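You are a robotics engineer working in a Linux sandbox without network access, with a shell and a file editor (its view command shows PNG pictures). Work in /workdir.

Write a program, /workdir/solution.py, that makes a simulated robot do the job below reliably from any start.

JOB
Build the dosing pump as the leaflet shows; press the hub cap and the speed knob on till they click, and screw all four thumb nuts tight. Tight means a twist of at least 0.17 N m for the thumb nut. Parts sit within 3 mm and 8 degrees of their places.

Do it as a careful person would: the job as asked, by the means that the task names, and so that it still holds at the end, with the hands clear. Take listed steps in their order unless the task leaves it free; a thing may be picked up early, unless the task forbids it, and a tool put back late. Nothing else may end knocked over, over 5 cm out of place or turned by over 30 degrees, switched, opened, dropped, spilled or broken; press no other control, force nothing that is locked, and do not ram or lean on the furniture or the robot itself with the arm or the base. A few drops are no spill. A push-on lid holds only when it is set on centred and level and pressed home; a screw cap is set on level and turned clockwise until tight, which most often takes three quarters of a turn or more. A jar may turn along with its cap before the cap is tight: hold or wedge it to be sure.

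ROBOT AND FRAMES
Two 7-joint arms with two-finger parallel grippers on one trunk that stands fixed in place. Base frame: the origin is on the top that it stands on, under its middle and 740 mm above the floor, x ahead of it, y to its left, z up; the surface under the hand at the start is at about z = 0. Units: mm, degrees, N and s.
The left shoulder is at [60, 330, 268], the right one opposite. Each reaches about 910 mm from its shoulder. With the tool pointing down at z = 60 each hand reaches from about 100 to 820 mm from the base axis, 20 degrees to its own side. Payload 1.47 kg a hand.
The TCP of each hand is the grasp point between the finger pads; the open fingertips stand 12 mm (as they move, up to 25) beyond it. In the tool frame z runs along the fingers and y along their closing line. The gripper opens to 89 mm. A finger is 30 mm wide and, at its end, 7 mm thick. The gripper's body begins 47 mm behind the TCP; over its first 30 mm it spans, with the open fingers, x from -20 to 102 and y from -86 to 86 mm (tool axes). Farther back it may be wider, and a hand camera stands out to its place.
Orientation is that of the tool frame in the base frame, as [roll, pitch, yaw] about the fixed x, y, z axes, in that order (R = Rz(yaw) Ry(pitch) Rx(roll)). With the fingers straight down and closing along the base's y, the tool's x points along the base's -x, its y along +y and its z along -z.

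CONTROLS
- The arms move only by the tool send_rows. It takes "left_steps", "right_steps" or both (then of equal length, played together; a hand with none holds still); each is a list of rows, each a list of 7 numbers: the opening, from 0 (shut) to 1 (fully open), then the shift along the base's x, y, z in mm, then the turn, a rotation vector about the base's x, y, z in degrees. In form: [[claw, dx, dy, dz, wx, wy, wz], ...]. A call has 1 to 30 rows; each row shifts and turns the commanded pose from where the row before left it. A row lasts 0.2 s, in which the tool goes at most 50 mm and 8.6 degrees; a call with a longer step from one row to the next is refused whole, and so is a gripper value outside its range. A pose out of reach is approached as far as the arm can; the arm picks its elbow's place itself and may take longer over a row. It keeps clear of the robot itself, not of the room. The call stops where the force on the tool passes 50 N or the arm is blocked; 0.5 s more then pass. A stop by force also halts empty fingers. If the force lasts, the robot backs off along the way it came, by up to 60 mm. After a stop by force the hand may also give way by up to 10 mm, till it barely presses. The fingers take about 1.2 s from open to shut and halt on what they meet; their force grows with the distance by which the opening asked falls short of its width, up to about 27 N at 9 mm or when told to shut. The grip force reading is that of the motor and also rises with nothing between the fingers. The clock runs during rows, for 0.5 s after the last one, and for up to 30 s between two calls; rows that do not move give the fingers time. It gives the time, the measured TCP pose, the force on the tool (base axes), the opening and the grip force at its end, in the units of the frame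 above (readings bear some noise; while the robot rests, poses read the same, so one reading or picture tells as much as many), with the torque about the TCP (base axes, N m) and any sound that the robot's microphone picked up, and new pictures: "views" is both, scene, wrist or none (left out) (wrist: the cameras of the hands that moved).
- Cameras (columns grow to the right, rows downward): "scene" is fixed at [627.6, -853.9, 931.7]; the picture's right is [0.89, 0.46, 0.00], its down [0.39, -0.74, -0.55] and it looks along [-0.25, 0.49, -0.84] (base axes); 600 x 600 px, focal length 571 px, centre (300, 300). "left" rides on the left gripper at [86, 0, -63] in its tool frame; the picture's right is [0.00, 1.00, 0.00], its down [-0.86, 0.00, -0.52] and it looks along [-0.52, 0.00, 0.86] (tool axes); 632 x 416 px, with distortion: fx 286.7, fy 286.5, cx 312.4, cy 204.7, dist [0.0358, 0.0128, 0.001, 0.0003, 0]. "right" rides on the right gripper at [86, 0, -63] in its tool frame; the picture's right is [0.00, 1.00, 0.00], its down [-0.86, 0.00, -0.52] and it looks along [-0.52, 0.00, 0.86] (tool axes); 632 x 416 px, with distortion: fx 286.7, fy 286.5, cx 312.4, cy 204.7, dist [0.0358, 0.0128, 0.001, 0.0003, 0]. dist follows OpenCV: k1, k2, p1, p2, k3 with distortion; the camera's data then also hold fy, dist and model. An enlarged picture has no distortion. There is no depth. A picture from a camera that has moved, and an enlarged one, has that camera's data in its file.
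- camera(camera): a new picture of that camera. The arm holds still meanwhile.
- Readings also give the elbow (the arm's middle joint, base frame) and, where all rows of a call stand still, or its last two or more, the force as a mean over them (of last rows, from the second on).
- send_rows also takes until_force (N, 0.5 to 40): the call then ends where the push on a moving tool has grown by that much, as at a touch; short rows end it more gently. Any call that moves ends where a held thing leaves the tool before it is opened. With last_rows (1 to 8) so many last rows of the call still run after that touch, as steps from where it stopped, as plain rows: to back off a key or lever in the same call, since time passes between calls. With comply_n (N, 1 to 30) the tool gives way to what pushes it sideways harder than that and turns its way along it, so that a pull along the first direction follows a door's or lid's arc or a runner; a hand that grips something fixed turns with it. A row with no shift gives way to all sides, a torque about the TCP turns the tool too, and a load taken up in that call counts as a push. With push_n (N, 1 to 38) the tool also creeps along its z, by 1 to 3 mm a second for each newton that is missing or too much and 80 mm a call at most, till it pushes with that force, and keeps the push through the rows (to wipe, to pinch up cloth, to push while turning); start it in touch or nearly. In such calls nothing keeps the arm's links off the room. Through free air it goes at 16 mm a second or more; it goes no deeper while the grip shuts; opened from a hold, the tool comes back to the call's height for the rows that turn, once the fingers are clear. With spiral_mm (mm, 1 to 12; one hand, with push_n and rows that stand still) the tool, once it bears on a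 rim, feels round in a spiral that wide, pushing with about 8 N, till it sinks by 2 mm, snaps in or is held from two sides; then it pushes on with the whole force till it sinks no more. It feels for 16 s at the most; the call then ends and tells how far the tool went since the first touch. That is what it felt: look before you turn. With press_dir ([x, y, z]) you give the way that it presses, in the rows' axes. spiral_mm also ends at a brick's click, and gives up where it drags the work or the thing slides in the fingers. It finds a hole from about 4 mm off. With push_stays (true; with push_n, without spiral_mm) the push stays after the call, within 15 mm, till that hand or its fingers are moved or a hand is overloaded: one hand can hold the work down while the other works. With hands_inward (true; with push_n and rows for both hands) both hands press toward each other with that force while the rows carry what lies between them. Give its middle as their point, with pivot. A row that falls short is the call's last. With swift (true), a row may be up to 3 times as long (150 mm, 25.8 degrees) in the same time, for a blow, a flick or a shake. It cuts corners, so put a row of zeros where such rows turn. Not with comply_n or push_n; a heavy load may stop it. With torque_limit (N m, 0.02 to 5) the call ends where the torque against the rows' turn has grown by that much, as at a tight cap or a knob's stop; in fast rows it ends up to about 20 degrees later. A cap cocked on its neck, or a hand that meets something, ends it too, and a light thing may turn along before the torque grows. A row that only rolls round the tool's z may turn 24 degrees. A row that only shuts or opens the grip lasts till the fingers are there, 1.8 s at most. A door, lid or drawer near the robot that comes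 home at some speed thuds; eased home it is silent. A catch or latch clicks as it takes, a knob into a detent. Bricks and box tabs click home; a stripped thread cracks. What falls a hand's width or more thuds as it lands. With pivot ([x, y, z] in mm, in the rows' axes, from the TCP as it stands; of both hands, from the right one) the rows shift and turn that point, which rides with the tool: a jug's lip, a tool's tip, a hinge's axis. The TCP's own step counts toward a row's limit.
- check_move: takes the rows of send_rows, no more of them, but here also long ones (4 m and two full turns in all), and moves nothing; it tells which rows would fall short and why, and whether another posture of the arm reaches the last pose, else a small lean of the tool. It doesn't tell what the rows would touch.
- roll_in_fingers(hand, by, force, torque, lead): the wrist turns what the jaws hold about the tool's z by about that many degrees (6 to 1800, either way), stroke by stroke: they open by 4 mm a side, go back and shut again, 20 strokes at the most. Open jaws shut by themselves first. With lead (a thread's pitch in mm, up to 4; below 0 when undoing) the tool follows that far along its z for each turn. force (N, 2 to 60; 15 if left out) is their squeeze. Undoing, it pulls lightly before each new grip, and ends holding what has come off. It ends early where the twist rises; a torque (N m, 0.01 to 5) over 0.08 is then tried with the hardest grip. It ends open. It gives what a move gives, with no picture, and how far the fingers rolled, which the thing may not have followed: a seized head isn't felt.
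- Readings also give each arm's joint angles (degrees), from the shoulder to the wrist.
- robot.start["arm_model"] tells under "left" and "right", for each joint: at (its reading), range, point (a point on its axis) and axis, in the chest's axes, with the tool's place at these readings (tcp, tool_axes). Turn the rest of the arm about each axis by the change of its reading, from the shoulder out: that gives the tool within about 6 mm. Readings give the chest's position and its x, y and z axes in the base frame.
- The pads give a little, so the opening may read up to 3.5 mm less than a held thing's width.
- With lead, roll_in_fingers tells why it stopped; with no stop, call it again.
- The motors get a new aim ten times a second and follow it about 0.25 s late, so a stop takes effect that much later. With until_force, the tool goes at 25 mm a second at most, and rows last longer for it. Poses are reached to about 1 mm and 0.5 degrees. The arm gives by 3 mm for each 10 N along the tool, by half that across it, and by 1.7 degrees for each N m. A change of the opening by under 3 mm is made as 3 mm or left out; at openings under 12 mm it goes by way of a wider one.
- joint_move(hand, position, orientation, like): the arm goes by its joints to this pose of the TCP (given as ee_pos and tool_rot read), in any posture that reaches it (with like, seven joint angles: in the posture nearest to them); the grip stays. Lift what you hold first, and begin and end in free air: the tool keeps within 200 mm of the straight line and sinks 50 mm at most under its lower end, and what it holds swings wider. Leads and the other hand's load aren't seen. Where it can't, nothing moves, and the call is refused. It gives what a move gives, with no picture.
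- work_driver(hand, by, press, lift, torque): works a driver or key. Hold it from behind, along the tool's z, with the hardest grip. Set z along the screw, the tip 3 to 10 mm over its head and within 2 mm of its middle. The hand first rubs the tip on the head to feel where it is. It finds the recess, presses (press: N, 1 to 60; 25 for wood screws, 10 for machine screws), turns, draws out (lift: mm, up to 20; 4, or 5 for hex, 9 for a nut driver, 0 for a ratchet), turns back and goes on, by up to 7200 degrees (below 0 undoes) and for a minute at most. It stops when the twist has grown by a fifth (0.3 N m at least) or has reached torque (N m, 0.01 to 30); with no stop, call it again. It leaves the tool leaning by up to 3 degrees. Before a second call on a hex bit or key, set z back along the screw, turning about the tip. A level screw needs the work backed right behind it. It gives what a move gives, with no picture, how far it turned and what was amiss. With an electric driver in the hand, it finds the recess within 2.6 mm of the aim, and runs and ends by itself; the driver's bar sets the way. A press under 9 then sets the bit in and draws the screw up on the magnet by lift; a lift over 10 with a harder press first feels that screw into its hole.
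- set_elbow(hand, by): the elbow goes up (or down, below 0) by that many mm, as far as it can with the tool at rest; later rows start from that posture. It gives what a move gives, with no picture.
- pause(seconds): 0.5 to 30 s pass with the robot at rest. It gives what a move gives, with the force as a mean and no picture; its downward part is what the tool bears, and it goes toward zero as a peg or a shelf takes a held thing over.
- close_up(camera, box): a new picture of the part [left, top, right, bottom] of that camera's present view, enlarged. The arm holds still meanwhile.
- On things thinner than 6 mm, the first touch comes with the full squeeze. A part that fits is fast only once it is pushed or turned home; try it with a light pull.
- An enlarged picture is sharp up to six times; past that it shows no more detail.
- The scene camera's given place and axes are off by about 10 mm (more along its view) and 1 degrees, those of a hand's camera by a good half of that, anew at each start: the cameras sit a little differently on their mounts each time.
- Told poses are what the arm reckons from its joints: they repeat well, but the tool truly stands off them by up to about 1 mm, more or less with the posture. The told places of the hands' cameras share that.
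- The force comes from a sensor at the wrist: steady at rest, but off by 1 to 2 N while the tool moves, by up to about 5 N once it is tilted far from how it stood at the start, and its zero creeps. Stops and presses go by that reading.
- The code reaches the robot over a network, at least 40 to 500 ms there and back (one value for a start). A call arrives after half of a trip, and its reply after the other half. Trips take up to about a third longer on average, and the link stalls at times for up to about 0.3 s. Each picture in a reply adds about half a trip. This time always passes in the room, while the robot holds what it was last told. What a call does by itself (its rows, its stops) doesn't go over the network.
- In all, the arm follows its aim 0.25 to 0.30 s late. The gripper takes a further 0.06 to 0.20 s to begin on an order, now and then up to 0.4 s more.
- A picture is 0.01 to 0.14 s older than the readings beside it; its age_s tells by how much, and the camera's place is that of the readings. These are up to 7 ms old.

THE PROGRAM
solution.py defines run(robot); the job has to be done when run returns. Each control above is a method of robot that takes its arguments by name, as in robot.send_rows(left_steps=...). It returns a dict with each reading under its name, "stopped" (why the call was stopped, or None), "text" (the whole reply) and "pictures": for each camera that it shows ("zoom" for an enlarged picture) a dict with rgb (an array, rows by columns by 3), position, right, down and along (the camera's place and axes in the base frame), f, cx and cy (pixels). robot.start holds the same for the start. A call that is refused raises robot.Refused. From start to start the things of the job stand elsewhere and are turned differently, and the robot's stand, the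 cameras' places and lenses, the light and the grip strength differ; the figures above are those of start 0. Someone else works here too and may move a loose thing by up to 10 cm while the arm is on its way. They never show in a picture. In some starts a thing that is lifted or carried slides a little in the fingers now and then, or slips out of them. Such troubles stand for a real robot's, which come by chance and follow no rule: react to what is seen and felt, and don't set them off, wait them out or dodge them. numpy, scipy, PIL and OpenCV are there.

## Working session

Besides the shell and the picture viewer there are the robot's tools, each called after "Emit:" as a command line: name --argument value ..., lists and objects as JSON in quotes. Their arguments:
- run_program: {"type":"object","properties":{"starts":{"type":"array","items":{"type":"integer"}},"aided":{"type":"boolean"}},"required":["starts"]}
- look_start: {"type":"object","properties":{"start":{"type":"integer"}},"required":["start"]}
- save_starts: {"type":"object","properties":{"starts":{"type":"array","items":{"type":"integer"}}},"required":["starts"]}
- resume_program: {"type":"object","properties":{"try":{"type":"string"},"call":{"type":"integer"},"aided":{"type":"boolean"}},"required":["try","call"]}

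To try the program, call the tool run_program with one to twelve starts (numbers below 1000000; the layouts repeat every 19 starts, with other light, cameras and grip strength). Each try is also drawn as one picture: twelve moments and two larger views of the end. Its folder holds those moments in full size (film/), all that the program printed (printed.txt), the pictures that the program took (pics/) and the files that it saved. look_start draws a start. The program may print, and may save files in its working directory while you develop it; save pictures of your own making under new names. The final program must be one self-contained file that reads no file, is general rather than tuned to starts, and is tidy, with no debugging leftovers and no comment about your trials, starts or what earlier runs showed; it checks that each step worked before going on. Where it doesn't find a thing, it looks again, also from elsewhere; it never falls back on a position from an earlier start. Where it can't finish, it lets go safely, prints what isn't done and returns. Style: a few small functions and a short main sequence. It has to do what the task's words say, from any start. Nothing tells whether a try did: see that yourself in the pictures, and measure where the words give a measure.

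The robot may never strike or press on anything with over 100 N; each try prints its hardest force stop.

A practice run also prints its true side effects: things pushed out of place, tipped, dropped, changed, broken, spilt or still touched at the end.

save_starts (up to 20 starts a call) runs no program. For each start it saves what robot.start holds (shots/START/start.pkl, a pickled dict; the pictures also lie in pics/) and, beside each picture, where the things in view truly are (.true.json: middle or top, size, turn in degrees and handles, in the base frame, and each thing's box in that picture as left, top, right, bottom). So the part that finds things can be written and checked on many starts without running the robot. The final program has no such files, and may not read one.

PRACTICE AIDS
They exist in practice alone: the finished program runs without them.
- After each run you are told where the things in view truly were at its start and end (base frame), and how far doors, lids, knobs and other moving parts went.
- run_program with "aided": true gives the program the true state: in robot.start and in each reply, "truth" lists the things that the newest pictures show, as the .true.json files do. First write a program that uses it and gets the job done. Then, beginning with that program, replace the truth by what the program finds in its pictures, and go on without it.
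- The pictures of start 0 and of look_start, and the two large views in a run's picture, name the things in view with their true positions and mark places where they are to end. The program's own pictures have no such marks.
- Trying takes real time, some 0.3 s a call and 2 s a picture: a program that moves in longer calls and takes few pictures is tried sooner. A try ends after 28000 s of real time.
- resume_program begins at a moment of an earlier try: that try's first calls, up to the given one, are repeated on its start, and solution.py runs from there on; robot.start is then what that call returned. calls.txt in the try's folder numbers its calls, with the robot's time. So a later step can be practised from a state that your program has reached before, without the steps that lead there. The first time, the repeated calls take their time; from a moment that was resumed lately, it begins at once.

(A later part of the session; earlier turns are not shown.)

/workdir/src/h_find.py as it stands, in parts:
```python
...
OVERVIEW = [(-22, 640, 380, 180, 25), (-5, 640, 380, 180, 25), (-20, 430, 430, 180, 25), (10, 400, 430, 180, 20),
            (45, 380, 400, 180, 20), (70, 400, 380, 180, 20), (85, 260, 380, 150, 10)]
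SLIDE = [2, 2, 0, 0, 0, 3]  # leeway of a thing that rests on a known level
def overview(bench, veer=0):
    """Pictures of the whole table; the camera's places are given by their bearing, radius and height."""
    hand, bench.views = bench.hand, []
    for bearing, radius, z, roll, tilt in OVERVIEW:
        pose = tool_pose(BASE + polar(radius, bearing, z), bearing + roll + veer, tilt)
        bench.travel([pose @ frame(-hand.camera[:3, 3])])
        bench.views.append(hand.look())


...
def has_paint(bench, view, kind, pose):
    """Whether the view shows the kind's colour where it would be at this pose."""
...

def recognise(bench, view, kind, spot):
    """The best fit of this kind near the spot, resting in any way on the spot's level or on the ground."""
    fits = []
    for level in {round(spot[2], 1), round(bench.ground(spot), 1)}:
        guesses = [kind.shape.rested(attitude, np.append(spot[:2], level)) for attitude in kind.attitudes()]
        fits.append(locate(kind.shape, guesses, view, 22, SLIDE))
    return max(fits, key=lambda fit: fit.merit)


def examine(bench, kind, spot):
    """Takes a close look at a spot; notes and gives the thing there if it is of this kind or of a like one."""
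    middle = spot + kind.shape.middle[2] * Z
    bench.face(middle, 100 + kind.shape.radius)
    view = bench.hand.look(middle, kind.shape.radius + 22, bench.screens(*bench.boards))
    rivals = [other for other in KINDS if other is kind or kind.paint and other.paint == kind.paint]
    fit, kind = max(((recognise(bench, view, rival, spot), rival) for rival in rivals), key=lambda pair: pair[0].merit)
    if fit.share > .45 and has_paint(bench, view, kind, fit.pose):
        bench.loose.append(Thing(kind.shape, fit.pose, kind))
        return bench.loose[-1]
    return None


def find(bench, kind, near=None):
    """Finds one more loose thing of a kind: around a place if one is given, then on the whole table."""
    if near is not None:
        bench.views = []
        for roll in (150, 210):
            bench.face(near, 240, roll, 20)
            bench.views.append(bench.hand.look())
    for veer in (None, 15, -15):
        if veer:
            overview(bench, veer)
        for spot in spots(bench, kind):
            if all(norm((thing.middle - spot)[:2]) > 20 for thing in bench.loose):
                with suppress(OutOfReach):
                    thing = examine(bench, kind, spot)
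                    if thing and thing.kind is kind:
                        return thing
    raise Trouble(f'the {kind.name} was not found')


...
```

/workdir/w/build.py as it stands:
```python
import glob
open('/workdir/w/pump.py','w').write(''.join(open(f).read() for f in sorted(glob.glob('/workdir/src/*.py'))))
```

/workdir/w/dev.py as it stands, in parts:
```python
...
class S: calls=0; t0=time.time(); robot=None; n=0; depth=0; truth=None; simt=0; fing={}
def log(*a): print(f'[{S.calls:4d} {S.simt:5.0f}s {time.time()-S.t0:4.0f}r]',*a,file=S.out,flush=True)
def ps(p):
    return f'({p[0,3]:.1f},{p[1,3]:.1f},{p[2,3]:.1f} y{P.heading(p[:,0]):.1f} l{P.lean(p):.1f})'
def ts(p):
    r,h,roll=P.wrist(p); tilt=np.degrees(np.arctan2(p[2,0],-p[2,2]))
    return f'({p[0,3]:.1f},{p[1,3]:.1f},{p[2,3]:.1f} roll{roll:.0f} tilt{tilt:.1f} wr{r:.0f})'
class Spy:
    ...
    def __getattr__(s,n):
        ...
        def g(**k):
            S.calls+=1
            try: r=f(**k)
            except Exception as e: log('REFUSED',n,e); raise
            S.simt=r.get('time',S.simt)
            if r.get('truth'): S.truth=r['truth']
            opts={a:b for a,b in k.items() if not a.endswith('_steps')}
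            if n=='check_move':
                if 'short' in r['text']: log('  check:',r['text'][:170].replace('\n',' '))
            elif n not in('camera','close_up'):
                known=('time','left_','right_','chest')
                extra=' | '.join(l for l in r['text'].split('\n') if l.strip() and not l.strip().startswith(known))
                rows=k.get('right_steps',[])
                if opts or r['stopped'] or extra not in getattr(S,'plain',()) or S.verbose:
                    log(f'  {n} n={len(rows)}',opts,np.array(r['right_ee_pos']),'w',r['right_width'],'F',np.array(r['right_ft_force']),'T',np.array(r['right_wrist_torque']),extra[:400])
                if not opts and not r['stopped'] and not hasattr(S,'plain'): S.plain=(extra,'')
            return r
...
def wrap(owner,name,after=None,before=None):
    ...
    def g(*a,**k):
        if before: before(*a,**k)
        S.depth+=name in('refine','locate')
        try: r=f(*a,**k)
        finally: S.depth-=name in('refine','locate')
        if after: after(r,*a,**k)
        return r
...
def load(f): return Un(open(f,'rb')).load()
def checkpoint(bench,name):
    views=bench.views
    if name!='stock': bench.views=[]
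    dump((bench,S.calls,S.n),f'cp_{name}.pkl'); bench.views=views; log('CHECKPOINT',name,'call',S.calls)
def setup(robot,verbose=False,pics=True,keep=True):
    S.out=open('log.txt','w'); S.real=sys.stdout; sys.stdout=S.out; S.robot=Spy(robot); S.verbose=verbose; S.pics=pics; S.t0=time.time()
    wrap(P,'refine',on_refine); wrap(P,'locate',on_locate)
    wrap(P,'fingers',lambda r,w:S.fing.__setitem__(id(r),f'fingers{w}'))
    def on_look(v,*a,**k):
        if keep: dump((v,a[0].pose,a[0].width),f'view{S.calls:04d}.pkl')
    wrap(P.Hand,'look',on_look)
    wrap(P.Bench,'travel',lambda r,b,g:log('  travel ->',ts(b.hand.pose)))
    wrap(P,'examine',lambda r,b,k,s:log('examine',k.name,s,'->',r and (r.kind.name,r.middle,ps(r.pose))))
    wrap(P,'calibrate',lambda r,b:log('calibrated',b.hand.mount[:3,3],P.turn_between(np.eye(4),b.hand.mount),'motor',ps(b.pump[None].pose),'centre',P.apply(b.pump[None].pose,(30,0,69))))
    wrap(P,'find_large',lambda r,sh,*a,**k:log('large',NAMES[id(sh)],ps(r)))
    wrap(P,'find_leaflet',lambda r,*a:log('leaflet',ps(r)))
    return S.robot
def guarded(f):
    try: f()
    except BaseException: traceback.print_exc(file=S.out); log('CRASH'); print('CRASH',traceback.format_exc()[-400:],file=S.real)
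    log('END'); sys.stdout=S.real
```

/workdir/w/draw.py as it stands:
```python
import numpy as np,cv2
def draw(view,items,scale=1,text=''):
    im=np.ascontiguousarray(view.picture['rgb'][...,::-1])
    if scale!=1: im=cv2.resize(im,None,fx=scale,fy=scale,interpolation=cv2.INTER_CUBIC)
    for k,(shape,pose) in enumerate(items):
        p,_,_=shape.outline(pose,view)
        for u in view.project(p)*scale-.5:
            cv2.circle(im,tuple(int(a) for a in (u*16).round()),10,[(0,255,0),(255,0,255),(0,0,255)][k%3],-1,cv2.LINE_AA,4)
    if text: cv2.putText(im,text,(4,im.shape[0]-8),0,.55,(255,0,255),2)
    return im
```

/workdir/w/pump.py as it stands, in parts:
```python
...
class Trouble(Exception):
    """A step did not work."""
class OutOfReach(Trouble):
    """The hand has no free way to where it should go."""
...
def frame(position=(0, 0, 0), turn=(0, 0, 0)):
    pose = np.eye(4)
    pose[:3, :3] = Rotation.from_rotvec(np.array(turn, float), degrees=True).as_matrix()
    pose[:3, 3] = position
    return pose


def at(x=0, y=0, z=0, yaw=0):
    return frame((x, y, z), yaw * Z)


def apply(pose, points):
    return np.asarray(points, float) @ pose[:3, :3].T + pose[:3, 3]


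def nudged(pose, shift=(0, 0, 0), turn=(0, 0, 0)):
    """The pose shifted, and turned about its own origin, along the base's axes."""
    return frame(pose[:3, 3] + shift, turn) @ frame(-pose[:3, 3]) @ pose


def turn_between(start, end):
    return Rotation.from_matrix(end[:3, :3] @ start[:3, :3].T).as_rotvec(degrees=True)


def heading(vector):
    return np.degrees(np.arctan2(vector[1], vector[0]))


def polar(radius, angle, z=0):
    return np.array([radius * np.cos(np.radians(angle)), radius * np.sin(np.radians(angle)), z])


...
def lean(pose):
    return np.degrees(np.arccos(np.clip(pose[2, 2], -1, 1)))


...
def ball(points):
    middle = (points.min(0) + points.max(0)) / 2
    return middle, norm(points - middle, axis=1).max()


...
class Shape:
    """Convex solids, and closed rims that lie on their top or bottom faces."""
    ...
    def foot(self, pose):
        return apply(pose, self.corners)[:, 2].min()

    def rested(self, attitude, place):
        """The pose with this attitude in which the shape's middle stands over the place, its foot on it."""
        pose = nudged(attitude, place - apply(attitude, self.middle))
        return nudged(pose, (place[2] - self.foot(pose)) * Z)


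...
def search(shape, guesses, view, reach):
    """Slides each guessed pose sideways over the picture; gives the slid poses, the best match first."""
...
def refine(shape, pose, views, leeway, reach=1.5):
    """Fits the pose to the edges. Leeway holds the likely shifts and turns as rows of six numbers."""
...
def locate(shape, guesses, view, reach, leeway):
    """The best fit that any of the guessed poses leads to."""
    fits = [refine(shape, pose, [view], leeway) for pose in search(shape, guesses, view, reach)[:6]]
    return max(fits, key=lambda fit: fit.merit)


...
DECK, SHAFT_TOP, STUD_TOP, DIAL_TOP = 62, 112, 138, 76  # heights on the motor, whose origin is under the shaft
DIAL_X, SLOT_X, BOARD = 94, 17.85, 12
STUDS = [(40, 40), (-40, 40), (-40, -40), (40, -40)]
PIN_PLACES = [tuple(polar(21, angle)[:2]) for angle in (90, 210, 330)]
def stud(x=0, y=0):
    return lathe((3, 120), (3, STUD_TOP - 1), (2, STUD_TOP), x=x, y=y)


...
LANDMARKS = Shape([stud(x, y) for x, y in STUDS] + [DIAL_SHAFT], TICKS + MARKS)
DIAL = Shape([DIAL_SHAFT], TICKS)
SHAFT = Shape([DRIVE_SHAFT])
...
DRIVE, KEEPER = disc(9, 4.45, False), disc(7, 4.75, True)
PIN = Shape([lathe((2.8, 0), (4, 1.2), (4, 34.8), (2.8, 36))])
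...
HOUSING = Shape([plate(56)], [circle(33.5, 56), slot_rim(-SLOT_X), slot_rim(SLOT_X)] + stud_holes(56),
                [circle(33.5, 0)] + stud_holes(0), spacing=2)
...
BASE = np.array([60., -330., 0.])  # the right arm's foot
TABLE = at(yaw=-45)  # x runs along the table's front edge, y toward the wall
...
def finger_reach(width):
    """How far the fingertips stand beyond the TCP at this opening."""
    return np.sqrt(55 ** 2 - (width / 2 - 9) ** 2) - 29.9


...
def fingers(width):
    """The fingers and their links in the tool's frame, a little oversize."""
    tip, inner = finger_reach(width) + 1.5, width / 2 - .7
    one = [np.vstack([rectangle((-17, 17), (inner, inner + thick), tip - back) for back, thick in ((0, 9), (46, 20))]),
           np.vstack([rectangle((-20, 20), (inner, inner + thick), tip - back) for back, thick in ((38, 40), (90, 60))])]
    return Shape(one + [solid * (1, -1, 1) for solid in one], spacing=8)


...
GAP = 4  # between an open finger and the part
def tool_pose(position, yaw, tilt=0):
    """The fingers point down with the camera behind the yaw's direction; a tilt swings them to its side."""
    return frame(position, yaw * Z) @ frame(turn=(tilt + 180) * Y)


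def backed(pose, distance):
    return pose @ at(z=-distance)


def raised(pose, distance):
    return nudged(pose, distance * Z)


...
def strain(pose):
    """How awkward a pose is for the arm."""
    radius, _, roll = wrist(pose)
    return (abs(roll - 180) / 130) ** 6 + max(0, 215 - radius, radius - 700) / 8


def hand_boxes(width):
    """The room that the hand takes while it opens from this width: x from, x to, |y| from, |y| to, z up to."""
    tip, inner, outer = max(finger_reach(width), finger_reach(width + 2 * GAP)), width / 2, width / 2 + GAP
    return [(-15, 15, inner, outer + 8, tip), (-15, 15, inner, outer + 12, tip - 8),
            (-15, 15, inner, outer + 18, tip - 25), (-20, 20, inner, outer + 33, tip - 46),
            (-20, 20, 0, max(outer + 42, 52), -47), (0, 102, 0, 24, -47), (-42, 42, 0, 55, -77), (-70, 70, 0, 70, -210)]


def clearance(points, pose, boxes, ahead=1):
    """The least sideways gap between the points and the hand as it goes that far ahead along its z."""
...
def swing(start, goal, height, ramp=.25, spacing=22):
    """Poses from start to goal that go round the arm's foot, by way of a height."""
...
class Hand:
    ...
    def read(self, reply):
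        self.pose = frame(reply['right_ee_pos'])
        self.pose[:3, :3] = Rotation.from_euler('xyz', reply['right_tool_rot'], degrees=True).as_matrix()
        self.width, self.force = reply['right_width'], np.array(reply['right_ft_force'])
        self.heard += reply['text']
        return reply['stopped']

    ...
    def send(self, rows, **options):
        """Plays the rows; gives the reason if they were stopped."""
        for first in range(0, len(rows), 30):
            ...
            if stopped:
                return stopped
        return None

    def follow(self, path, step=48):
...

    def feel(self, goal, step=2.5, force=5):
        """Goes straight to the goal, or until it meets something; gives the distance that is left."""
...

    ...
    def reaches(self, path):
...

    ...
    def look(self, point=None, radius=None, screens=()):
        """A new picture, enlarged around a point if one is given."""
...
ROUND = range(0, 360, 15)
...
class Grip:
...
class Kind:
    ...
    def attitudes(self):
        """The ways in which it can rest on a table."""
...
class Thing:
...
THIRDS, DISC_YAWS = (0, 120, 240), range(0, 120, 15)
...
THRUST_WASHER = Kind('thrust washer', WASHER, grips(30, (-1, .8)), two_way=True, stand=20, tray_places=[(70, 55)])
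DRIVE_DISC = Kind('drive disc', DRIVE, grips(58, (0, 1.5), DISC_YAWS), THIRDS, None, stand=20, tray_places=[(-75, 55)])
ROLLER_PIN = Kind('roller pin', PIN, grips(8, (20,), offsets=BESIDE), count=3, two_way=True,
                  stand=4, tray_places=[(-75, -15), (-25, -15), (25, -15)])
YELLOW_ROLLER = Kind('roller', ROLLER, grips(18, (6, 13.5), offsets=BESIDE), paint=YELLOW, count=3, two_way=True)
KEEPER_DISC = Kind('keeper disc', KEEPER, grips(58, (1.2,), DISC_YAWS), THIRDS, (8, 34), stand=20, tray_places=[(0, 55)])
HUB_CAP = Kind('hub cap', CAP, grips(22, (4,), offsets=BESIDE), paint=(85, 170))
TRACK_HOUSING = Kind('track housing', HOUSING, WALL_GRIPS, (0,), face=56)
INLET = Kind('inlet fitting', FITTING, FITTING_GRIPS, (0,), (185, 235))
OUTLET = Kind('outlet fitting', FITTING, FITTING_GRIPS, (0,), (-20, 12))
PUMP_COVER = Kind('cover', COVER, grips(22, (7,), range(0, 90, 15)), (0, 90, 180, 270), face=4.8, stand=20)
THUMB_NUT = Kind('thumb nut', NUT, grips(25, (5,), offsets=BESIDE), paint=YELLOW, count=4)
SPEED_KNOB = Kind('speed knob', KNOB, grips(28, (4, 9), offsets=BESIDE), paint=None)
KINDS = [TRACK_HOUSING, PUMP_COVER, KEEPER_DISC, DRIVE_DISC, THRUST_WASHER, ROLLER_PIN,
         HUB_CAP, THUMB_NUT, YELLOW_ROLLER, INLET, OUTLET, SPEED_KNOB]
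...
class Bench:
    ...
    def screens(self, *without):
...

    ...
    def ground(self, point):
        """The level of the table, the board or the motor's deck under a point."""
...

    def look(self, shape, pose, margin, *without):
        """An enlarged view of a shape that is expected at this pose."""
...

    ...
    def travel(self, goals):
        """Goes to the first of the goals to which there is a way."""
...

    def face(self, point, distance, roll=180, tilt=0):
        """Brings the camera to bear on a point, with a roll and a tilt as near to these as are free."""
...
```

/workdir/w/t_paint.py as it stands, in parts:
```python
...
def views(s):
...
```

View /workdir/w/m1.png

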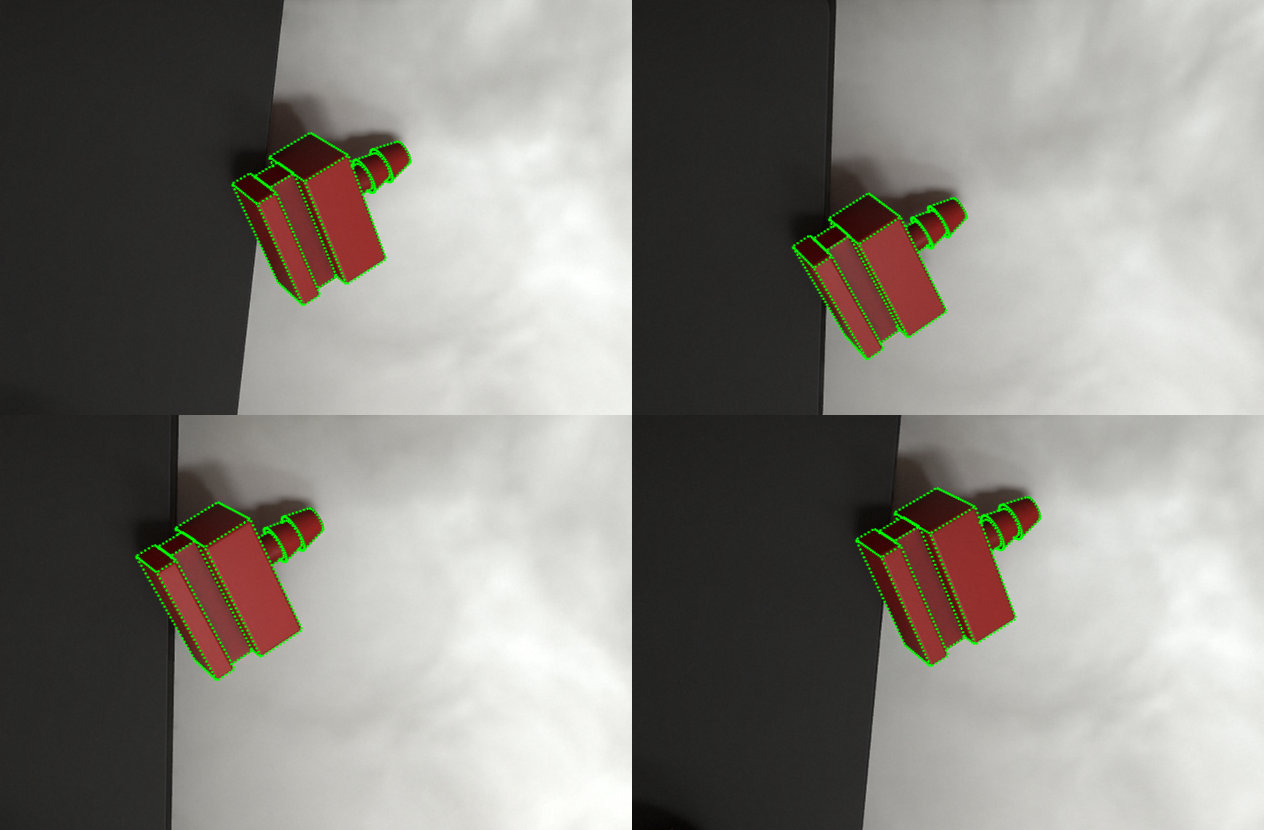

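```bash
cd /workdir; cat > src/i_handle.py <<'E'


# ---------------------------------------------------------------- picking up and putting down

APPROACH = 60
STATIONS = [apply(TABLE, (along, back, 0)) for along in range(600, 841, 40) for back in range(-160, 161, 40)]


def trouble_of(obstacles, pose, width):
    """How awkward and how tight a pose of the hand is."""
    gap = clearance(obstacles, pose, hand_boxes(width))
    return strain(pose) + (6 / (gap + .5) if gap > .5 else np.inf)


def first_in_reach(hand, plans):
    """Of (cost, tool poses, plan) entries, the cheapest plan whose poses the arm can take, or None."""
    known = {}
    for cost, poses, plan in sorted(plans, key=lambda entry: entry[0]):
        for pose in poses:
            key = pose.tobytes()
            if key not in known and cost < 40 and len(known) < 16:
                known[key] = hand.reaches(swing(hand.pose, backed(pose, APPROACH), 200) + [pose])
            if not known.get(key):
                break
        else:
            return plan
    return None


def direct_plan(bench, thing, seat):
    """How to take an upright thing straight to its seat: its grip there, and its turn on the seat. Or None."""
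    obstacles, plans = bench.obstacles(thing), []
    for grip in thing.kind.grips if lean(thing.pose) < 8 else ():
        ends = []
        for place in (thing.pose, seat):
            poses = [(place @ at(yaw=turn) @ grip.pose, turn) for turn in thing.kind.turns]
            costs = [(trouble_of(obstacles, pose, grip.width), pose, turn) for pose, turn in poses]
            ends.append(sorted(costs, key=lambda entry: entry[0])[:5])
        for (pick_cost, pick, _), (put_cost, put, turn) in itertools.product(*ends):
            plan = Grip(inv(thing.pose) @ pick, grip.width), inv(thing.pose) @ pick @ inv(grip.pose), turn
            plans.append((grip.cost + pick_cost + put_cost, (pick, put), plan))
    return first_in_reach(bench.hand, plans)


def closing_yaws(thing):
    """The yaws of the tool at which the fingers meet two opposite sides of a thing."""
    if thing.kind.turns is ROUND or thing.kind.turns is THIRDS:
        return ROUND if abs(thing.pose[2, 2]) > .95 else heading(thing.pose[:, 2]) + np.arange(0, 360, 90)
    return heading(min(thing.pose[:3, :3].T, key=lambda axis: abs(axis[2]))) + np.arange(0, 360, 90)


def loose_grips(thing, yaw, tilt, tipping):
    """Grips at this yaw and tilt whose fingertips stay off the table, also once the hand has tipped further."""
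    corners = apply(at(yaw=-yaw) @ thing.pose, thing.shape.corners)
    middle, width = ball(corners)[0], np.ptp(corners[:, 1])
    for sideways in range(-12, 13, 3) if width < 70 else ():
        tips, room = tool_pose(middle, 0, tilt) @ at(x=sideways), []
        for turned, margin in ((frame(), 1.5), (frame(turn=tipping * Y), 0)):
            lowest = apply(turned @ tips, [(-15, 0, 0), (15, 0, 0)])[:, 2].min()
            room.append((lowest - apply(turned, corners)[:, 2].min() - margin) / -(turned @ tips)[2, 2])
        for depth in np.arange(min(*room, 7), -3.5, -3):
            pose = at(yaw=yaw) @ tips @ at(z=depth - finger_reach(width))
            yield Grip(inv(thing.pose) @ pose, width, abs(sideways) * .08 - depth * .3 + abs(tilt) * .01)


def righting_plan(bench, thing):
    """How to move a thing to a free place and, if it can be, turn it toward upright: a grip and a tipping."""
    obstacles, plans = bench.obstacles(thing), []
    obstacles = obstacles[norm((obstacles - thing.middle)[:, :2], axis=1) < 400]
    for yaw in closing_yaws(thing):
        across, aside, up = at(yaw=-yaw)[:3, :3] @ thing.pose[:3, 2]
        needed = -np.degrees(np.arctan2(across, up))
        tippings = [(0, 0 if lean(thing.pose) < 8 else 12)]
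        if lean(thing.pose) > 150:
            tippings += [(-90, 0), (90, 3)]
        elif lean(thing.pose) > 8 and abs(aside) < .3:
            tippings.append((np.clip(needed, -90, 90), 0 if needed > 0 else 3))
        for (tipping, cost), tilt in itertools.product(tippings, (-22, -12, 0, 12, 25, 38, 68)):
            for grip in loose_grips(thing, yaw, tilt, tipping) if -23 < tilt + tipping < 69 else ():
                pick = thing.pose @ grip.pose
                if strain(pick) < 20:
                    plans.append((cost + grip.cost + trouble_of(obstacles, pick, grip.width), (yaw, tilt), pick, (grip, tipping)))
    best = {key: (cost, [pick], plan) for cost, key, pick, plan in sorted(plans, key=lambda entry: -entry[0])}
    return first_in_reach(bench.hand, best.values())


def take(bench, thing, grip):
    """Looks at a loose thing once more, grips it and lifts it."""
    hand = bench.hand
    hand.grip(grip.width + 2 * GAP)
    bench.travel([backed(thing.pose @ grip.pose, APPROACH)])
    fit = locate(thing.shape, [thing.pose], bench.look(thing.shape, thing.pose, 10, thing), 6, SLIDE)
    if fit.share < .45:
        raise Trouble(f'the {thing.kind.name} is not where it was')
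    thing.pose = fit.pose
    hand.follow([backed(thing.pose @ grip.pose, 30)])
    if hand.feel(thing.pose @ grip.pose, 5, 6) > 2.5:
        raise Trouble(f'something is in the way of the {thing.kind.name}')
    hand.grip(0)
    if not -5 < hand.width - grip.width < 3:
        raise Trouble(f'the {thing.kind.name} was not gripped')
    bench.loose.remove(thing)
    bench.held, bench.hold = thing, inv(hand.pose) @ thing.pose
    bench.hold[1, 3] = inv(grip.pose)[1, 3]
    hand.follow([raised(hand.pose, 15), raised(hand.pose, APPROACH)], 15)


def see_hold(bench):
    """Measures how the held thing sits in the fingers."""
    hand, thing = bench.hand, bench.held
    view = bench.look(thing.shape, hand.pose @ bench.hold, 10, thing)
    axes = np.kron(np.eye(2), hand.pose[:3, :3].T)
    fit = refine(thing.shape, hand.pose @ bench.hold, [view], np.diag([1.5, .7, .7, 1, 2, 2]) @ axes)
    bench.hold = inv(hand.pose) @ fit.pose


def let_go(bench):
    """Opens the fingers a little and lifts them clear; gives the thing that they held."""
    hand, thing, bench.held = bench.hand, bench.held, None
    thing.pose = hand.pose @ bench.hold
    hand.grip(hand.width + 2 * GAP + 1)
    hand.follow([raised(hand.pose, 25), raised(hand.pose, APPROACH)], 25)
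    return thing


def put_down(bench, attitude):
    """Sets the held thing on a free part of the table, with the tool tilted as in this attitude."""
    hand, shape, obstacles = bench.hand, bench.held.shape, bench.obstacles()
    plans = []
    for place in sorted(STATIONS, key=lambda place: -min(norm((obstacles - place)[:, :2], axis=1).min(), 90))[:12]:
        room = min(norm((obstacles - place)[:, :2], axis=1).min(), 90)
        for roll in range(120, 241, 30):
            yaw = heading(place - BASE) + roll + 90 - heading(attitude[:, 1])
            pose = shape.rested(at(yaw=yaw) @ attitude @ bench.hold, place + bench.level * Z) @ inv(bench.hold)
            cost = trouble_of(obstacles, raised(pose, 2), hand.width) + abs(norm(place - BASE) - 480) / 60 - room / 10
            plans.append((cost, [pose], pose))
    pose = first_in_reach(hand, plans)
    if pose is None:
        raise OutOfReach('there is no free place')
    bench.travel([raised(pose, APPROACH)])
    see_hold(bench)
    pose = raised(pose, bench.level - shape.foot(pose @ bench.hold))
    hand.follow([raised(pose, 10)], 25)
    hand.feel(raised(pose, -2), 1.2, 3)
    return let_go(bench)


def rearrange(bench, thing):
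    """Moves a thing that is tipped or hard to get at to a free place, and nearer to upright if it can."""
    plan = righting_plan(bench, thing)
    if not plan:
        raise OutOfReach(f'the {thing.kind.name} cannot be gripped where it lies')
    grip, tipping = plan
    take(bench, thing, grip)
    put_down(bench, thing.pose @ grip.pose @ frame(turn=tipping * Y))
    if not examine(bench, thing.kind, np.append(thing.middle[:2], bench.level)):
        raise Trouble(f'the {thing.kind.name} did not stay where it was put')
E
cat > src/j_build.py <<'E'


# ---------------------------------------------------------------- building the pump

@dataclass(eq=False)
class Step:
    kind: Kind
    guide: Shape  # what the part goes onto or into
    seat: np.ndarray  # where the part ends
    entry: float  # how far above its seat it meets the guide
    on: 'Step' = None  # the step whose part carries the guide and the seat; None for the motor
    finish: object = None


def follow_pump(bench):
    """Checks from above where the pump stands."""
    motor = bench.pump[None]
    fit = locate(LANDMARKS, [motor.pose], bench.look(LANDMARKS, motor.pose, 10, motor), 5, [2, 2, .7, 0, 0, 1])
    change = fit.pose @ inv(motor.pose)
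    for thing in bench.pump.values():
        thing.pose = change @ thing.pose


def aim(bench, step, turn):
    """Holds the part over its seat and measures both; gives the tool's pose for the seated part."""
    base = bench.pump[step.on]
    seat = base.pose @ step.seat @ at(yaw=turn)
    bench.travel([raised(seat, max(step.entry + 45, STUD_TOP + 10 - seat[2, 3])) @ inv(bench.hold)])
    follow_pump(bench)
    see_hold(bench)
    guide = refine(step.guide, base.pose, [bench.look(step.guide, base.pose, 8, base)], [1, 1, .2, 0, 0, 1])
    return guide.pose @ step.seat @ at(yaw=turn) @ inv(bench.hold)


def insert(bench, step, turn):
    """Lowers the held part onto its seat, feeling for the way in if it lands on a rim."""
    hand, goal = bench.hand, aim(bench, step, turn)
    hand.follow([raised(goal, step.entry + 12)], 25)
    hand.follow([raised(goal, step.entry + 4)], 4)
    for height, pace in ((step.entry - 4, 1), (-3, 2)):
        if hand.feel(raised(goal, height), pace, 4) > 1.5:
            break
    if (hand.pose - goal)[2, 3] > 2 and not step.finish:
        hand.send([[hand.claw] + [0.] * 6] * 3, push_n=10, spiral_mm=3)
        hand.feel(raised(hand.pose, -3 - (hand.pose - goal)[2, 3]), 2, 4)
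    return goal


def press(bench, step, goal):
    hand = bench.hand
    hand.heard = ''
    hand.send([[hand.claw] + [0.] * 6] * 8, push_n=28)


def screw(bench, step, goal):
    hand = bench.hand
    for _ in range(3):
        hand.read(hand.robot.roll_in_fingers(hand='right', by=1800, force=20, torque=.25, lead=1))


def mount(bench, step):
    thing = next(thing for thing in bench.loose if thing.kind is step.kind)
    seat = bench.pump[step.on].pose @ step.seat
    for _ in range(5):
        plan = direct_plan(bench, thing, seat)
        if plan:
            break
        rearrange(bench, thing)
        thing = bench.loose[-1]
    grip, spin, turn = plan
    thing.pose, grip.pose = thing.pose @ spin, inv(spin) @ grip.pose
    take(bench, thing, grip)
    goal = insert(bench, step, turn)
    if step.finish:
        step.finish(bench, step, goal)
    let_go(bench)
    seat = bench.pump[step.on].pose @ step.seat
    fit = refine(thing.shape, seat, [bench.look(thing.shape, seat, 10)], [.7, .7, 1.5, 1, 1, 2], 2.5)
    thing.pose = fit.pose
    bench.pump[step] = thing


def leaflet_steps():
    drive = Step(DRIVE_DISC, SHAFT, at(z=DECK + 4), 46)
    pins = [Step(ROLLER_PIN, DRIVE, at(x, y, 3), 6, drive) for x, y in PIN_PLACES]
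    housing = Step(TRACK_HOUSING, LANDMARKS, at(z=DECK), 76)
    return [Step(THRUST_WASHER, SHAFT, at(z=DECK), 50), drive, *pins,
            *(Step(YELLOW_ROLLER, PIN, at(z=6), 30, pin) for pin in pins),
            Step(KEEPER_DISC, SHAFT, at(z=95), 17),
            Step(HUB_CAP, SHAFT, at(z=102), 10, finish=press),
            housing,
            Step(INLET, HOUSING, at(-SLOT_X, -57, 27), 29, housing),
            Step(OUTLET, HOUSING, at(SLOT_X, -57, 27), 29, housing),
            Step(PUMP_COVER, LANDMARKS, at(z=118), 20),
            *(Step(THUMB_NUT, Shape([stud(*STUDS[i])]), at(*STUDS[i], 122.8), 15.2, finish=screw) for i in (0, 2, 1, 3)),
            Step(SPEED_KNOB, DIAL, at(DIAL_X, 0, 64), 12, finish=press)]


STEPS = leaflet_steps()
E
python3 - <<'E'
def sub(f,a,b):
    s=open(f).read(); assert a in s,(f,a); open(f,'w').write(s.replace(a,b,1))
s=open('src/h_find.py').read()
a=s.index('def recognise'); b=s.index('def find(')
s=s[:a]+'''def recognise(bench, view, kind, spot):
    """The best fit of this kind near the spot, in any way in which it can rest or lean there."""
    shape, levels = kind.shape, {spot[2]}
    if spot[2] == bench.ground(spot):
        levels = {bench.ground(spot + polar(15, angle)) for angle in range(0, 360, 90)}
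    fits = []
    for level in levels:
        guesses = [shape.rested(attitude, np.append(spot[:2], level)) for attitude in kind.attitudes()]
        fits.append(locate(shape, guesses, view, 22, SLIDE))
        if fits[-1].share < .5 and not kind.face:
            leaning = [shape.rested(nudged(pose, turn=polar(22, angle)), np.append(apply(pose, shape.middle)[:2], level))
                       for pose in search(shape, guesses, view, 22)[:6] for angle in range(0, 360, 45)]
            fits.append(locate(shape, leaning, view, 12, [2, 2, 2, 8, 8, 8]))
    return max(fits, key=lambda fit: fit.merit)


def examine(bench, kind, spot):
    """Takes a close look at a spot; notes and gives the thing there if it is of this kind or of a like one."""
    middle = spot + kind.shape.middle[2] * Z
    bench.face(middle, 100 + kind.shape.radius)
    view = bench.hand.look(middle, kind.shape.radius + 22, bench.screens(*bench.boards))
    rivals = [other for other in KINDS if other is kind or kind.paint and other.paint == kind.paint]
    fit, kind = max(((recognise(bench, view, rival, spot), rival) for rival in rivals), key=lambda pair: pair[0].merit)
    if fit.share < .45 or not has_paint(bench, view, kind, fit.pose):
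        return None
    if kind.two_way and lean(fit.pose) > 90:
        fit.pose = fit.pose @ frame(2 * kind.shape.middle * Z, 180 * X)
    bench.loose.append(Thing(kind.shape, fit.pose, kind))
    return bench.loose[-1]


'''+s[b:]
s=s.replace('''        bench.travel([pose @ frame(-hand.camera[:3, 3])])
        bench.views.append(hand.look())
''','''        with suppress(OutOfReach):
            bench.travel([pose @ frame(-hand.camera[:3, 3])])
            bench.views.append(hand.look())
''').replace('(85, 260, 380, 150, 10)','(80, 250, 380, 165, 10)')
open('src/h_find.py','w').write(s)
sub('w/dev.py',"if l.strip() and not l.strip().startswith(known))","if l.strip() and not l.strip().startswith(known) and 'joints allow' not in l)")
sub('w/dev.py',"    wrap(P,'find_leaflet'","""    wrap(P,'direct_plan',lambda r,b,t,s:log('direct',t.kind.name,ps(t.pose),r and ('pick',ts(t.pose@r[0].pose),'turn',r[2])))
    wrap(P,'righting_plan',lambda r,b,t:log('righting',t.kind.name,ps(t.pose),r and ('pick',ts(t.pose@r[0].pose),'w',round(r[0].width,1),'tipping',round(r[1]),'cost',round(r[0].cost,1))))
    wrap(P,'take',lambda r,b,t,g:log('taken w',b.hand.width,'hold',b.hold[:3,3],'nominal',P.inv(g.pose)[:3,3]))
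    wrap(P,'see_hold',lambda r,b:log('hold',b.hold[:3,3],'axis',b.hold[:3,2]*57.3,'w',b.hand.width))
    wrap(P,'aim',lambda r,b,s,t:(log('aim',ts(r)),setattr(S,'goal',r)))
    wrap(P.Hand,'feel',lambda r,h,g,*a,**k:log('  feel left',round(r,1),'off goal',(h.pose-getattr(S,'goal',g))[:3,3] if P.norm((h.pose-getattr(S,'goal',g))[:2,3])<10 else (h.pose-g)[:3,3],P.turn_between(g,h.pose)))
    wrap(P,'find_leaflet'""")
E
python3 w/build.py
cat > solution.py <<'E'
import sys; sys.path.insert(0,'/workdir/w')
from dev import *
SRC='/workdir/runs/011_start%s/cp_stock.pkl'; FIRST=0; LAST=9
def run(robot):
    robot=setup(robot)
    def main():
        b,S.calls,S.n=load(SRC%os.getcwd().split('start')[1].split('_')[0]); b.hand.read(robot.start)
        for i,st in list(enumerate(P.STEPS))[FIRST:LAST]:
            log('=== STEP',i,st.kind.name); P.mount(b,st); checkpoint(b,i+1)
    guarded(main)
E
tail -3 runs/011_start0/calls.txt; tail -2 runs/011_start0/log.txt
```

```text
111 171.9 s check_move
112 174.6 s send_rows
113 175.0 s close_up
[ 113   175s  177r] CHECKPOINT stock call 113
[ 113   175s  177r] END
```

```bash
cd /workdir; cat > w/sub.py <<'E'
def sub(f,a,b):
    f='/workdir/'+f; s=open(f).read(); assert s.count(a)>=1,(f,a); open(f,'w').write(s.replace(a,b,1))
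def between(f,a,b,new):
    f='/workdir/'+f; s=open(f).read(); i=s.index(a); j=s.index(b,i+1) if b else len(s); open(f,'w').write(s[:i]+new+s[j:])
E
python3 - <<'E'
import sys; sys.path.insert(0,'w')
from sub import *
sub('src/i_handle.py','''        for (pick_cost, pick, _), (put_cost, put, turn) in itertools.product(*ends):
            plan = Grip(inv(thing.pose) @ pick, grip.width), inv(thing.pose) @ pick @ inv(grip.pose), turn
            plans.append((grip.cost + pick_cost + put_cost, (pick, put), plan))
''','''        for (pick_cost, pick, spin), (put_cost, put, turn) in itertools.product(*ends):
            plans.append((grip.cost + pick_cost + put_cost, (pick, put), (grip, spin, turn)))
''')
sub('src/i_handle.py','"""How to take an upright thing straight to its seat: its grip there, and its turn on the seat. Or None."""','"""How to take an upright thing straight to its seat: a grip, and its turns at both ends. Or None."""')
sub('src/j_build.py','thing.pose, grip.pose = thing.pose @ spin, inv(spin) @ grip.pose','thing.pose = thing.pose @ at(yaw=spin)')
sub('w/dev.py',"ts(t.pose@r[0].pose),'turn',r[2])","ts(t.pose@P.at(yaw=r[1])@r[0].pose),'turn',r[2])")
E
python3 w/build.py
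```

```text
(no output)
```

Emit:
resume_program --try "011_start0" --call 113

```text
start 0: the program ran to its end; ended at 294 s after 88 calls; force stops 0; side effects: dp washer is still touched; picture: runs/012_start0/film.png
truly, at the start (base frame, mm): pump motor middle [307.0, -331.0, 69.0], turned -59.0 degrees; thrust washer middle [318.0, -79.0, 22.0], turned -48.0 degrees; drive disc middle [221.0, 29.0, 25.0], turned -48.0 degrees; roller pin middle [169.0, -18.0, 22.0], turned -48.0 degrees; roller middle [297.0, 39.0, 10.0], turned -30.0 degrees; roller pin middle [202.0, -55.0, 22.0], turned -48.0 degrees; roller middle [409.0, -272.0, 10.0], turned 71.0 degrees; roller pin middle [235.0, -92.0, 22.0], turned -48.0 degrees; roller middle [417.0, -180.0, 10.0], turned -148.0 degrees; keeper disc middle [271.0, -27.0, 24.0], turned -48.0 degrees; track housing middle [534.0, -311.0, 28.0], turned -115.0 degrees; inlet fitting middle [509.0, -541.0, 15.0], turned -129.0 degrees; outlet fitting middle [733.0, -569.0, 15.0], turned 27.0 degrees; pump cover middle [666.0, -399.0, 30.0], turned -41.0 degrees; speed knob middle [456.0, -390.0, 9.0], turned 128.0 degrees; thumb nut middle [783.0, -539.0, 8.0], turned -49.0 degrees
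truly, at the end (base frame, mm): pump motor middle [307.0, -331.0, 69.0], turned -59.0 degrees; thrust washer middle [428.0, -648.0, 2.0], turned 161.0 degrees; drive disc middle [221.0, 29.0, 25.0], turned -48.0 degrees; roller pin middle [169.0, -18.0, 22.0], turned -48.0 degrees; roller middle [297.0, 39.0, 10.0], turned -30.0 degrees; roller pin middle [202.0, -55.0, 22.0], turned -48.0 degrees; roller middle [409.0, -272.0, 10.0], turned 71.0 degrees; roller pin middle [235.0, -92.0, 22.0], turned -48.0 degrees; roller middle [417.0, -180.0, 10.0], turned -148.0 degrees; keeper disc middle [271.0, -27.0, 24.0], turned -48.0 degrees; track housing middle [534.0, -311.0, 28.0], turned -115.0 degrees; inlet fitting middle [509.0, -541.0, 15.0], turned -129.0 degrees; outlet fitting middle [733.0, -569.0, 15.0], turned 27.0 degrees; pump cover middle [666.0, -399.0, 30.0], turned -41.0 degrees; hub cap middle [145.0, -267.0, 7.0], turned 65.0 degrees; speed knob middle [456.0, -390.0, 9.0], turned 128.0 degrees
CRASH rrange(bench, thing)
    ~~~~~~~~~^^^^^^^^^^^^^^
  File "/workdir/w/pump.py", line 1137, in rearrange
    take(bench, thing, grip)
    ~~~~^^^^^^^^^^^^^^^^^^^^
  File "/workdir/w/dev.py", line 49, in g
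    try: r=f(*a,**k)
           ~^^^^^^^^
  File "/workdir/w/pump.py", line 1084, in take
    raise Trouble(f'the {thing.kind.name} was not gripped')
pump.Trouble: the thrust washer was not gripped
```

```bash
cd /workdir; cat runs/012_start0/log.txt | cut -c1-220 | head -50
```

```text
[ 113     0s    0r] === STEP 0 thrust washer
[ 113     0s    0r] direct thrust washer (317.6,-79.2,20.2 y-0.1 l0.0) None
[ 114     0s    2r] righting thrust washer (317.6,-79.2,20.2 y-0.1 l0.0) ('pick', '(317.6,-79.2,46.5 roll256 tilt-0.0 wr359)', 'w', np.float64(30.1), 'tipping', 0, 'cost', np.float64(-0.1))
[ 115   179s    2r]   send_rows n=2 {} [ 455.6 -390.8  125.6] w 38.0 F [ 0.2 -0.1  0.1] T [ 0.02  0.03 -0.01] 
[ 117   184s    5r]   travel -> (316.9,-78.9,106.4 roll256 tilt-0.1 wr359)
[ 118   184s    5r]   fit#44 WASHER (317.8,-79.2,20.2 y-0.1 l0.0) d=[0.19 0.02 0.  ] t=[ 0.    0.   -0.03] share=0.73 len=261
[ 120   188s    7r]   send_rows n=7 {'until_force': 6} [317.3 -79.2  46.6] w 38.0 F [0.  0.2 0.3] T [-0.03  0.01  0.  ] 
[ 120   188s    7r]   feel left 0.5 off goal [-0.48  0.02  0.13] [ 0.05 -0.09 -0.27]
[ 122   193s   11r] taken w 29.2 hold [-0.34 -0.   26.8 ] nominal [-0.   -0.   26.27]
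[ 125   201s   18r]   travel -> (424.3,-651.3,86.4 roll180 tilt0.2 wr485)
[ 126   201s   19r]   fit#45 WASHER (424.4,-651.9,59.7 y-161.1 l0.1) d=[ 0.32 -0.72  0.1 ] t=[ 0.05  0.14 -0.02] share=0.73 len=193
[ 126   201s   19r] hold [ 0.36  0.33 26.71] axis [  0.14   0.05 -57.3 ] w 29.2
[ 128   206s   23r]   send_rows n=11 {'until_force': 3} [ 424.8 -651.    27. ] w 29.2 F [0.  0.  0.6] T [-0.01  0.01  0.  ] stopped in row 11 (right hand): the force on the tool changed by as much as was asked; the comma
[ 128   206s   23r]   feel left 2.1 off goal [ 0.28 -0.24  2.02] [0.14 0.01 0.25]
[ 132   211s   26r]   travel -> (425.5,-652.2,117.6 roll180 tilt0.2 wr486)
[ 133   211s   26r]   fit#46 WASHER (424.8,-651.4,0.2 y0.0 l0.0) d=[-0.07 -0.01  0.  ] t=[0.   0.   0.04] share=0.74 len=265
[ 133   211s   26r] examine thrust washer [ 424.85 -651.43    0.24] -> ('thrust washer', array([ 424.79, -651.45,    2.24]), '(424.8,-651.4,0.2 y0.0 l0.0)')
[ 133   211s   26r] direct thrust washer (424.8,-651.4,0.2 y0.0 l0.0) None
[ 134   211s   27r] righting thrust washer (424.8,-651.4,0.2 y0.0 l0.0) ('pick', '(424.8,-651.4,26.5 roll176 tilt-0.0 wr486)', 'w', np.float64(30.1), 'tipping', 0, 'cost', np.float64(-0.1))
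[ 137   215s   29r]   travel -> (425.2,-651.1,85.9 roll176 tilt-0.3 wr488)
[ 138   215s   29r]   fit#47 WASHER (424.7,-651.3,0.2 y0.0 l0.0) d=[-0.09  0.1   0.  ] t=[ 0.  0. -0.] share=0.79 len=261
[ 140   219s   31r]   send_rows n=7 {'until_force': 6} [ 424.4 -651.2   25.8] w 38.8 F [-0.1  0.1  0.2] T [-0.01 -0.01  0.  ] 
[ 140   219s   31r]   feel left 0.8 off goal [-0.3   0.14 -0.7 ] [ 0.07 -0.07  0.1 ]
[ 142   223s   33r] taken w 29.2 hold [ 0.31  0.   25.66] nominal [-0.    0.   26.27]
[ 145   225s   35r]   travel -> (423.7,-650.4,86.0 roll180 tilt0.2 wr484)
[ 146   225s   35r]   fit#48 WASHER (423.4,-650.8,60.2 y3.6 l0.4) d=[-0.56 -0.09 -0.1 ] t=[-0.08  0.07  0.02] share=0.72 len=194
[ 146   225s   35r] hold [-0.05  0.44 25.76] axis [  0.   -0.2 -57.3] w 29.2
[ 148   230s   38r]   send_rows n=11 {'until_force': 3} [ 424.6 -650.7   25.7] w 29.2 F [-0.1  0.2  0.3] T [-0.04 -0.02 -0.01] stopped in row 11 (right hand): the force on the tool changed by as much as was asked; the co
[ 148   230s   38r]   feel left 1.8 off goal [ 0.57 -0.36  1.65] [ 0.07  0.07 -0.15]
[ 152   235s   40r]   travel -> (423.9,-651.4,117.4 roll180 tilt0.2 wr484)
[ 153   235s   41r]   fit#49 WASHER (424.6,-650.9,0.2 y-0.0 l0.0) d=[0.34 0.11 0.  ] t=[ 0.    0.   -0.02] share=0.73 len=266
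[ 153   235s   41r] examine thrust washer [ 424.25 -650.96    0.24] -> ('thrust washer', array([ 424.58, -650.85,    2.24]), '(424.6,-650.9,0.2 y-0.0 l0.0)')
[ 153   235s   41r] direct thrust washer (424.6,-650.9,0.2 y-0.0 l0.0) None
[ 154   235s   42r] righting thrust washer (424.6,-650.9,0.2 y-0.0 l0.0) ('pick', '(424.6,-650.9,26.5 roll176 tilt-0.0 wr486)', 'w', np.float64(30.1), 'tipping', 0, 'cost', np.float64(-0.1))
[ 157   239s   43r]   travel -> (424.9,-650.9,86.4 roll176 tilt0.1 wr485)
[ 158   239s   43r]   fit#50 WASHER (424.4,-650.9,0.2 y-0.1 l0.0) d=[-0.16 -0.03  0.  ] t=[ 0.    0.   -0.12] share=0.79 len=261
[ 160   243s   45r]   send_rows n=7 {'until_force': 6} [ 422.8 -650.2   26.2] w 38.4 F [-0.2  0.2  0.2] T [-0.03 -0.03 -0.01] 
[ 160   243s   45r]   feel left 1.8 off goal [-1.63  0.68 -0.3 ] [ 0.14  0.14 -0.18]
[ 162   247s   47r] taken w 29.2 hold [ 1.79 -0.   25.66] nominal [-0.   -0.   26.27]
[ 165   250s   48r]   travel -> (423.0,-649.7,85.7 roll180 tilt0.2 wr483)
[ 166   250s   49r]   fit#51 WASHER (424.4,-651.3,59.9 y3.3 l0.6) d=[-0.   -0.35 -0.19] t=[-0.09 -0.18 -0.03] share=0.74 len=190
[ 166   250s   49r] hold [ 2.03  0.26 25.85] axis [ -0.39   0.05 -57.3 ] w 29.2
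[ 168   255s   52r]   send_rows n=11 {'until_force': 3} [ 423.9 -649.7   26. ] w 29.2 F [-0.3  0.2  0.4] T [-0.02 -0.02 -0.01] stopped in row 11 (right hand): the force on the tool changed by as much as was asked; the co
[ 168   255s   52r]   feel left 2.1 off goal [ 0.98 -0.34  1.81] [ 0.27  0.16 -0.05]
[ 172   259s   54r]   travel -> (426.0,-650.8,118.1 roll180 tilt0.0 wr487)
[ 173   259s   54r]   fit#52 WASHER (424.6,-650.9,0.2 y0.0 l0.0) d=[-0.53  0.2   0.  ] t=[0.   0.   0.04] share=0.73 len=266
[ 173   259s   54r] examine thrust washer [ 425.17 -651.12    0.24] -> ('thrust washer', array([ 424.64, -650.92,    2.24]), '(424.6,-650.9,0.2 y0.0 l0.0)')
[ 173   259s   55r] direct thrust washer (424.6,-650.9,0.2 y0.0 l0.0) None
[ 174   259s   56r] righting thrust washer (424.6,-650.9,0.2 y0.0 l0.0) ('pick', '(424.6,-650.9,26.5 roll176 tilt-0.0 wr486)', 'w', np.float64(30.1), 'tipping', 0, 'cost', np.float64(-0.1))
[ 177   264s   57r]   travel -> (424.6,-651.2,86.5 roll176 tilt0.0 wr486)
```

```bash
cd /workdir; tail -32 runs/012_start0/log.txt | cut -c1-420 | head -18; cat > solution.py <<'E'
import sys; sys.path.insert(0,'/workdir/w')
from dev import *
def run(robot):
    robot=setup(robot)
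    def main():
        b,S.calls,S.n=load('/workdir/runs/011_start0/cp_stock.pkl'); h=b.hand; h.read(robot.start)
        h.grip(38)
        b.travel([P.tool_pose((424,-651,120),140)]); p0=h.pose.copy()
        def go(tag,rows,**k):
            r=robot._r.send_rows(right_steps=[[h.claw,*map(float,x),0.,0.,0.] for x in rows],**k); h.read(r)
            go.c=go.c+np.sum(rows,0); print(tag,'cum',go.c,'meas',(h.pose-p0)[:3,3],'err',(h.pose-p0)[:3,3]-go.c,'rot',P.turn_between(p0,h.pose))
        go.c=np.zeros(3)
        for i in range(3): go('zero',[[0,0,0]]*2)
        for i in range(8): go('+.3x',[[.3,0,0]])
        for i in range(8): go('-.3x',[[-.3,0,0]])
        for i in range(5): go('+.3y',[[0,.3,0]])
        for i in range(5): go('-.3y',[[0,-.3,0]])
        for st,k in ((20,{}),(5,{}),(5,dict(until_force=6)),(1.5,dict(until_force=6))):
          for i in range(2):
            n=int(40/st+.5) if st>2 else 10
            go(f'down{st}{k}',[[0,0,-st]]*n,**k); go(' still',[[0,0,0]]*3); go(f'up{st}',[[0,0,st]]*n)
    guarded(main)
E
```

```text
[ 188   279s   66r]   send_rows n=10 {'until_force': 3} [ 423.9 -650.4   25.5] w 29.6 F [-0.2  0.2  0.4] T [-0.03 -0.03  0.  ] stopped in row 10 (right hand): the force on the tool changed by as much as was asked; the commanded pose now lies on the row's line, as far along as the tool got
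[ 188   279s   66r]   feel left 1.7 off goal [ 0.29 -0.44  1.65] [ 0.22 -0.06 -0.15]
[ 192   284s   68r]   travel -> (424.6,-650.7,118.0 roll180 tilt0.0 wr486)
[ 193   284s   68r]   fit#55 WASHER (424.4,-651.1,0.2 y0.0 l0.0) d=[-0.3  -0.43  0.  ] t=[0.   0.   0.04] share=0.74 len=266
[ 193   284s   68r] examine thrust washer [ 424.67 -650.69    0.24] -> ('thrust washer', array([ 424.37, -651.12,    2.24]), '(424.4,-651.1,0.2 y0.0 l0.0)')
[ 193   284s   68r] direct thrust washer (424.4,-651.1,0.2 y0.0 l0.0) None
[ 194   284s   69r] righting thrust washer (424.4,-651.1,0.2 y0.0 l0.0) ('pick', '(424.4,-651.1,26.5 roll176 tilt-0.0 wr486)', 'w', np.float64(30.1), 'tipping', 0, 'cost', np.float64(-0.1))
[ 197   288s   71r]   travel -> (424.5,-651.7,86.6 roll176 tilt0.0 wr486)
[ 198   288s   71r]   fit#56 WASHER (424.5,-651.1,0.2 y-0.1 l0.0) d=[ 0.16 -0.02  0.  ] t=[ 0.    0.   -0.12] share=0.81 len=261
[ 200   292s   73r]   send_rows n=6 {'until_force': 6} [ 424.8 -651.    27. ] w 38.4 F [-0.1  0.4  0.2] T [-0.05 -0.01 -0.01] 
[ 200   292s   73r]   feel left 0.6 off goal [0.28 0.14 0.5 ] [ 0.14 -0.14 -0.28]
Traceback (most recent call last):
  File "/workdir/w/dev.py", line 99, in guarded
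    try: f()
         ~^^
  File "solution.py", line 9, in main
    log('=== STEP',i,st.kind.name); P.mount(b,st); checkpoint(b,i+1)
                                    ~~~~~~~^^^^^^
```

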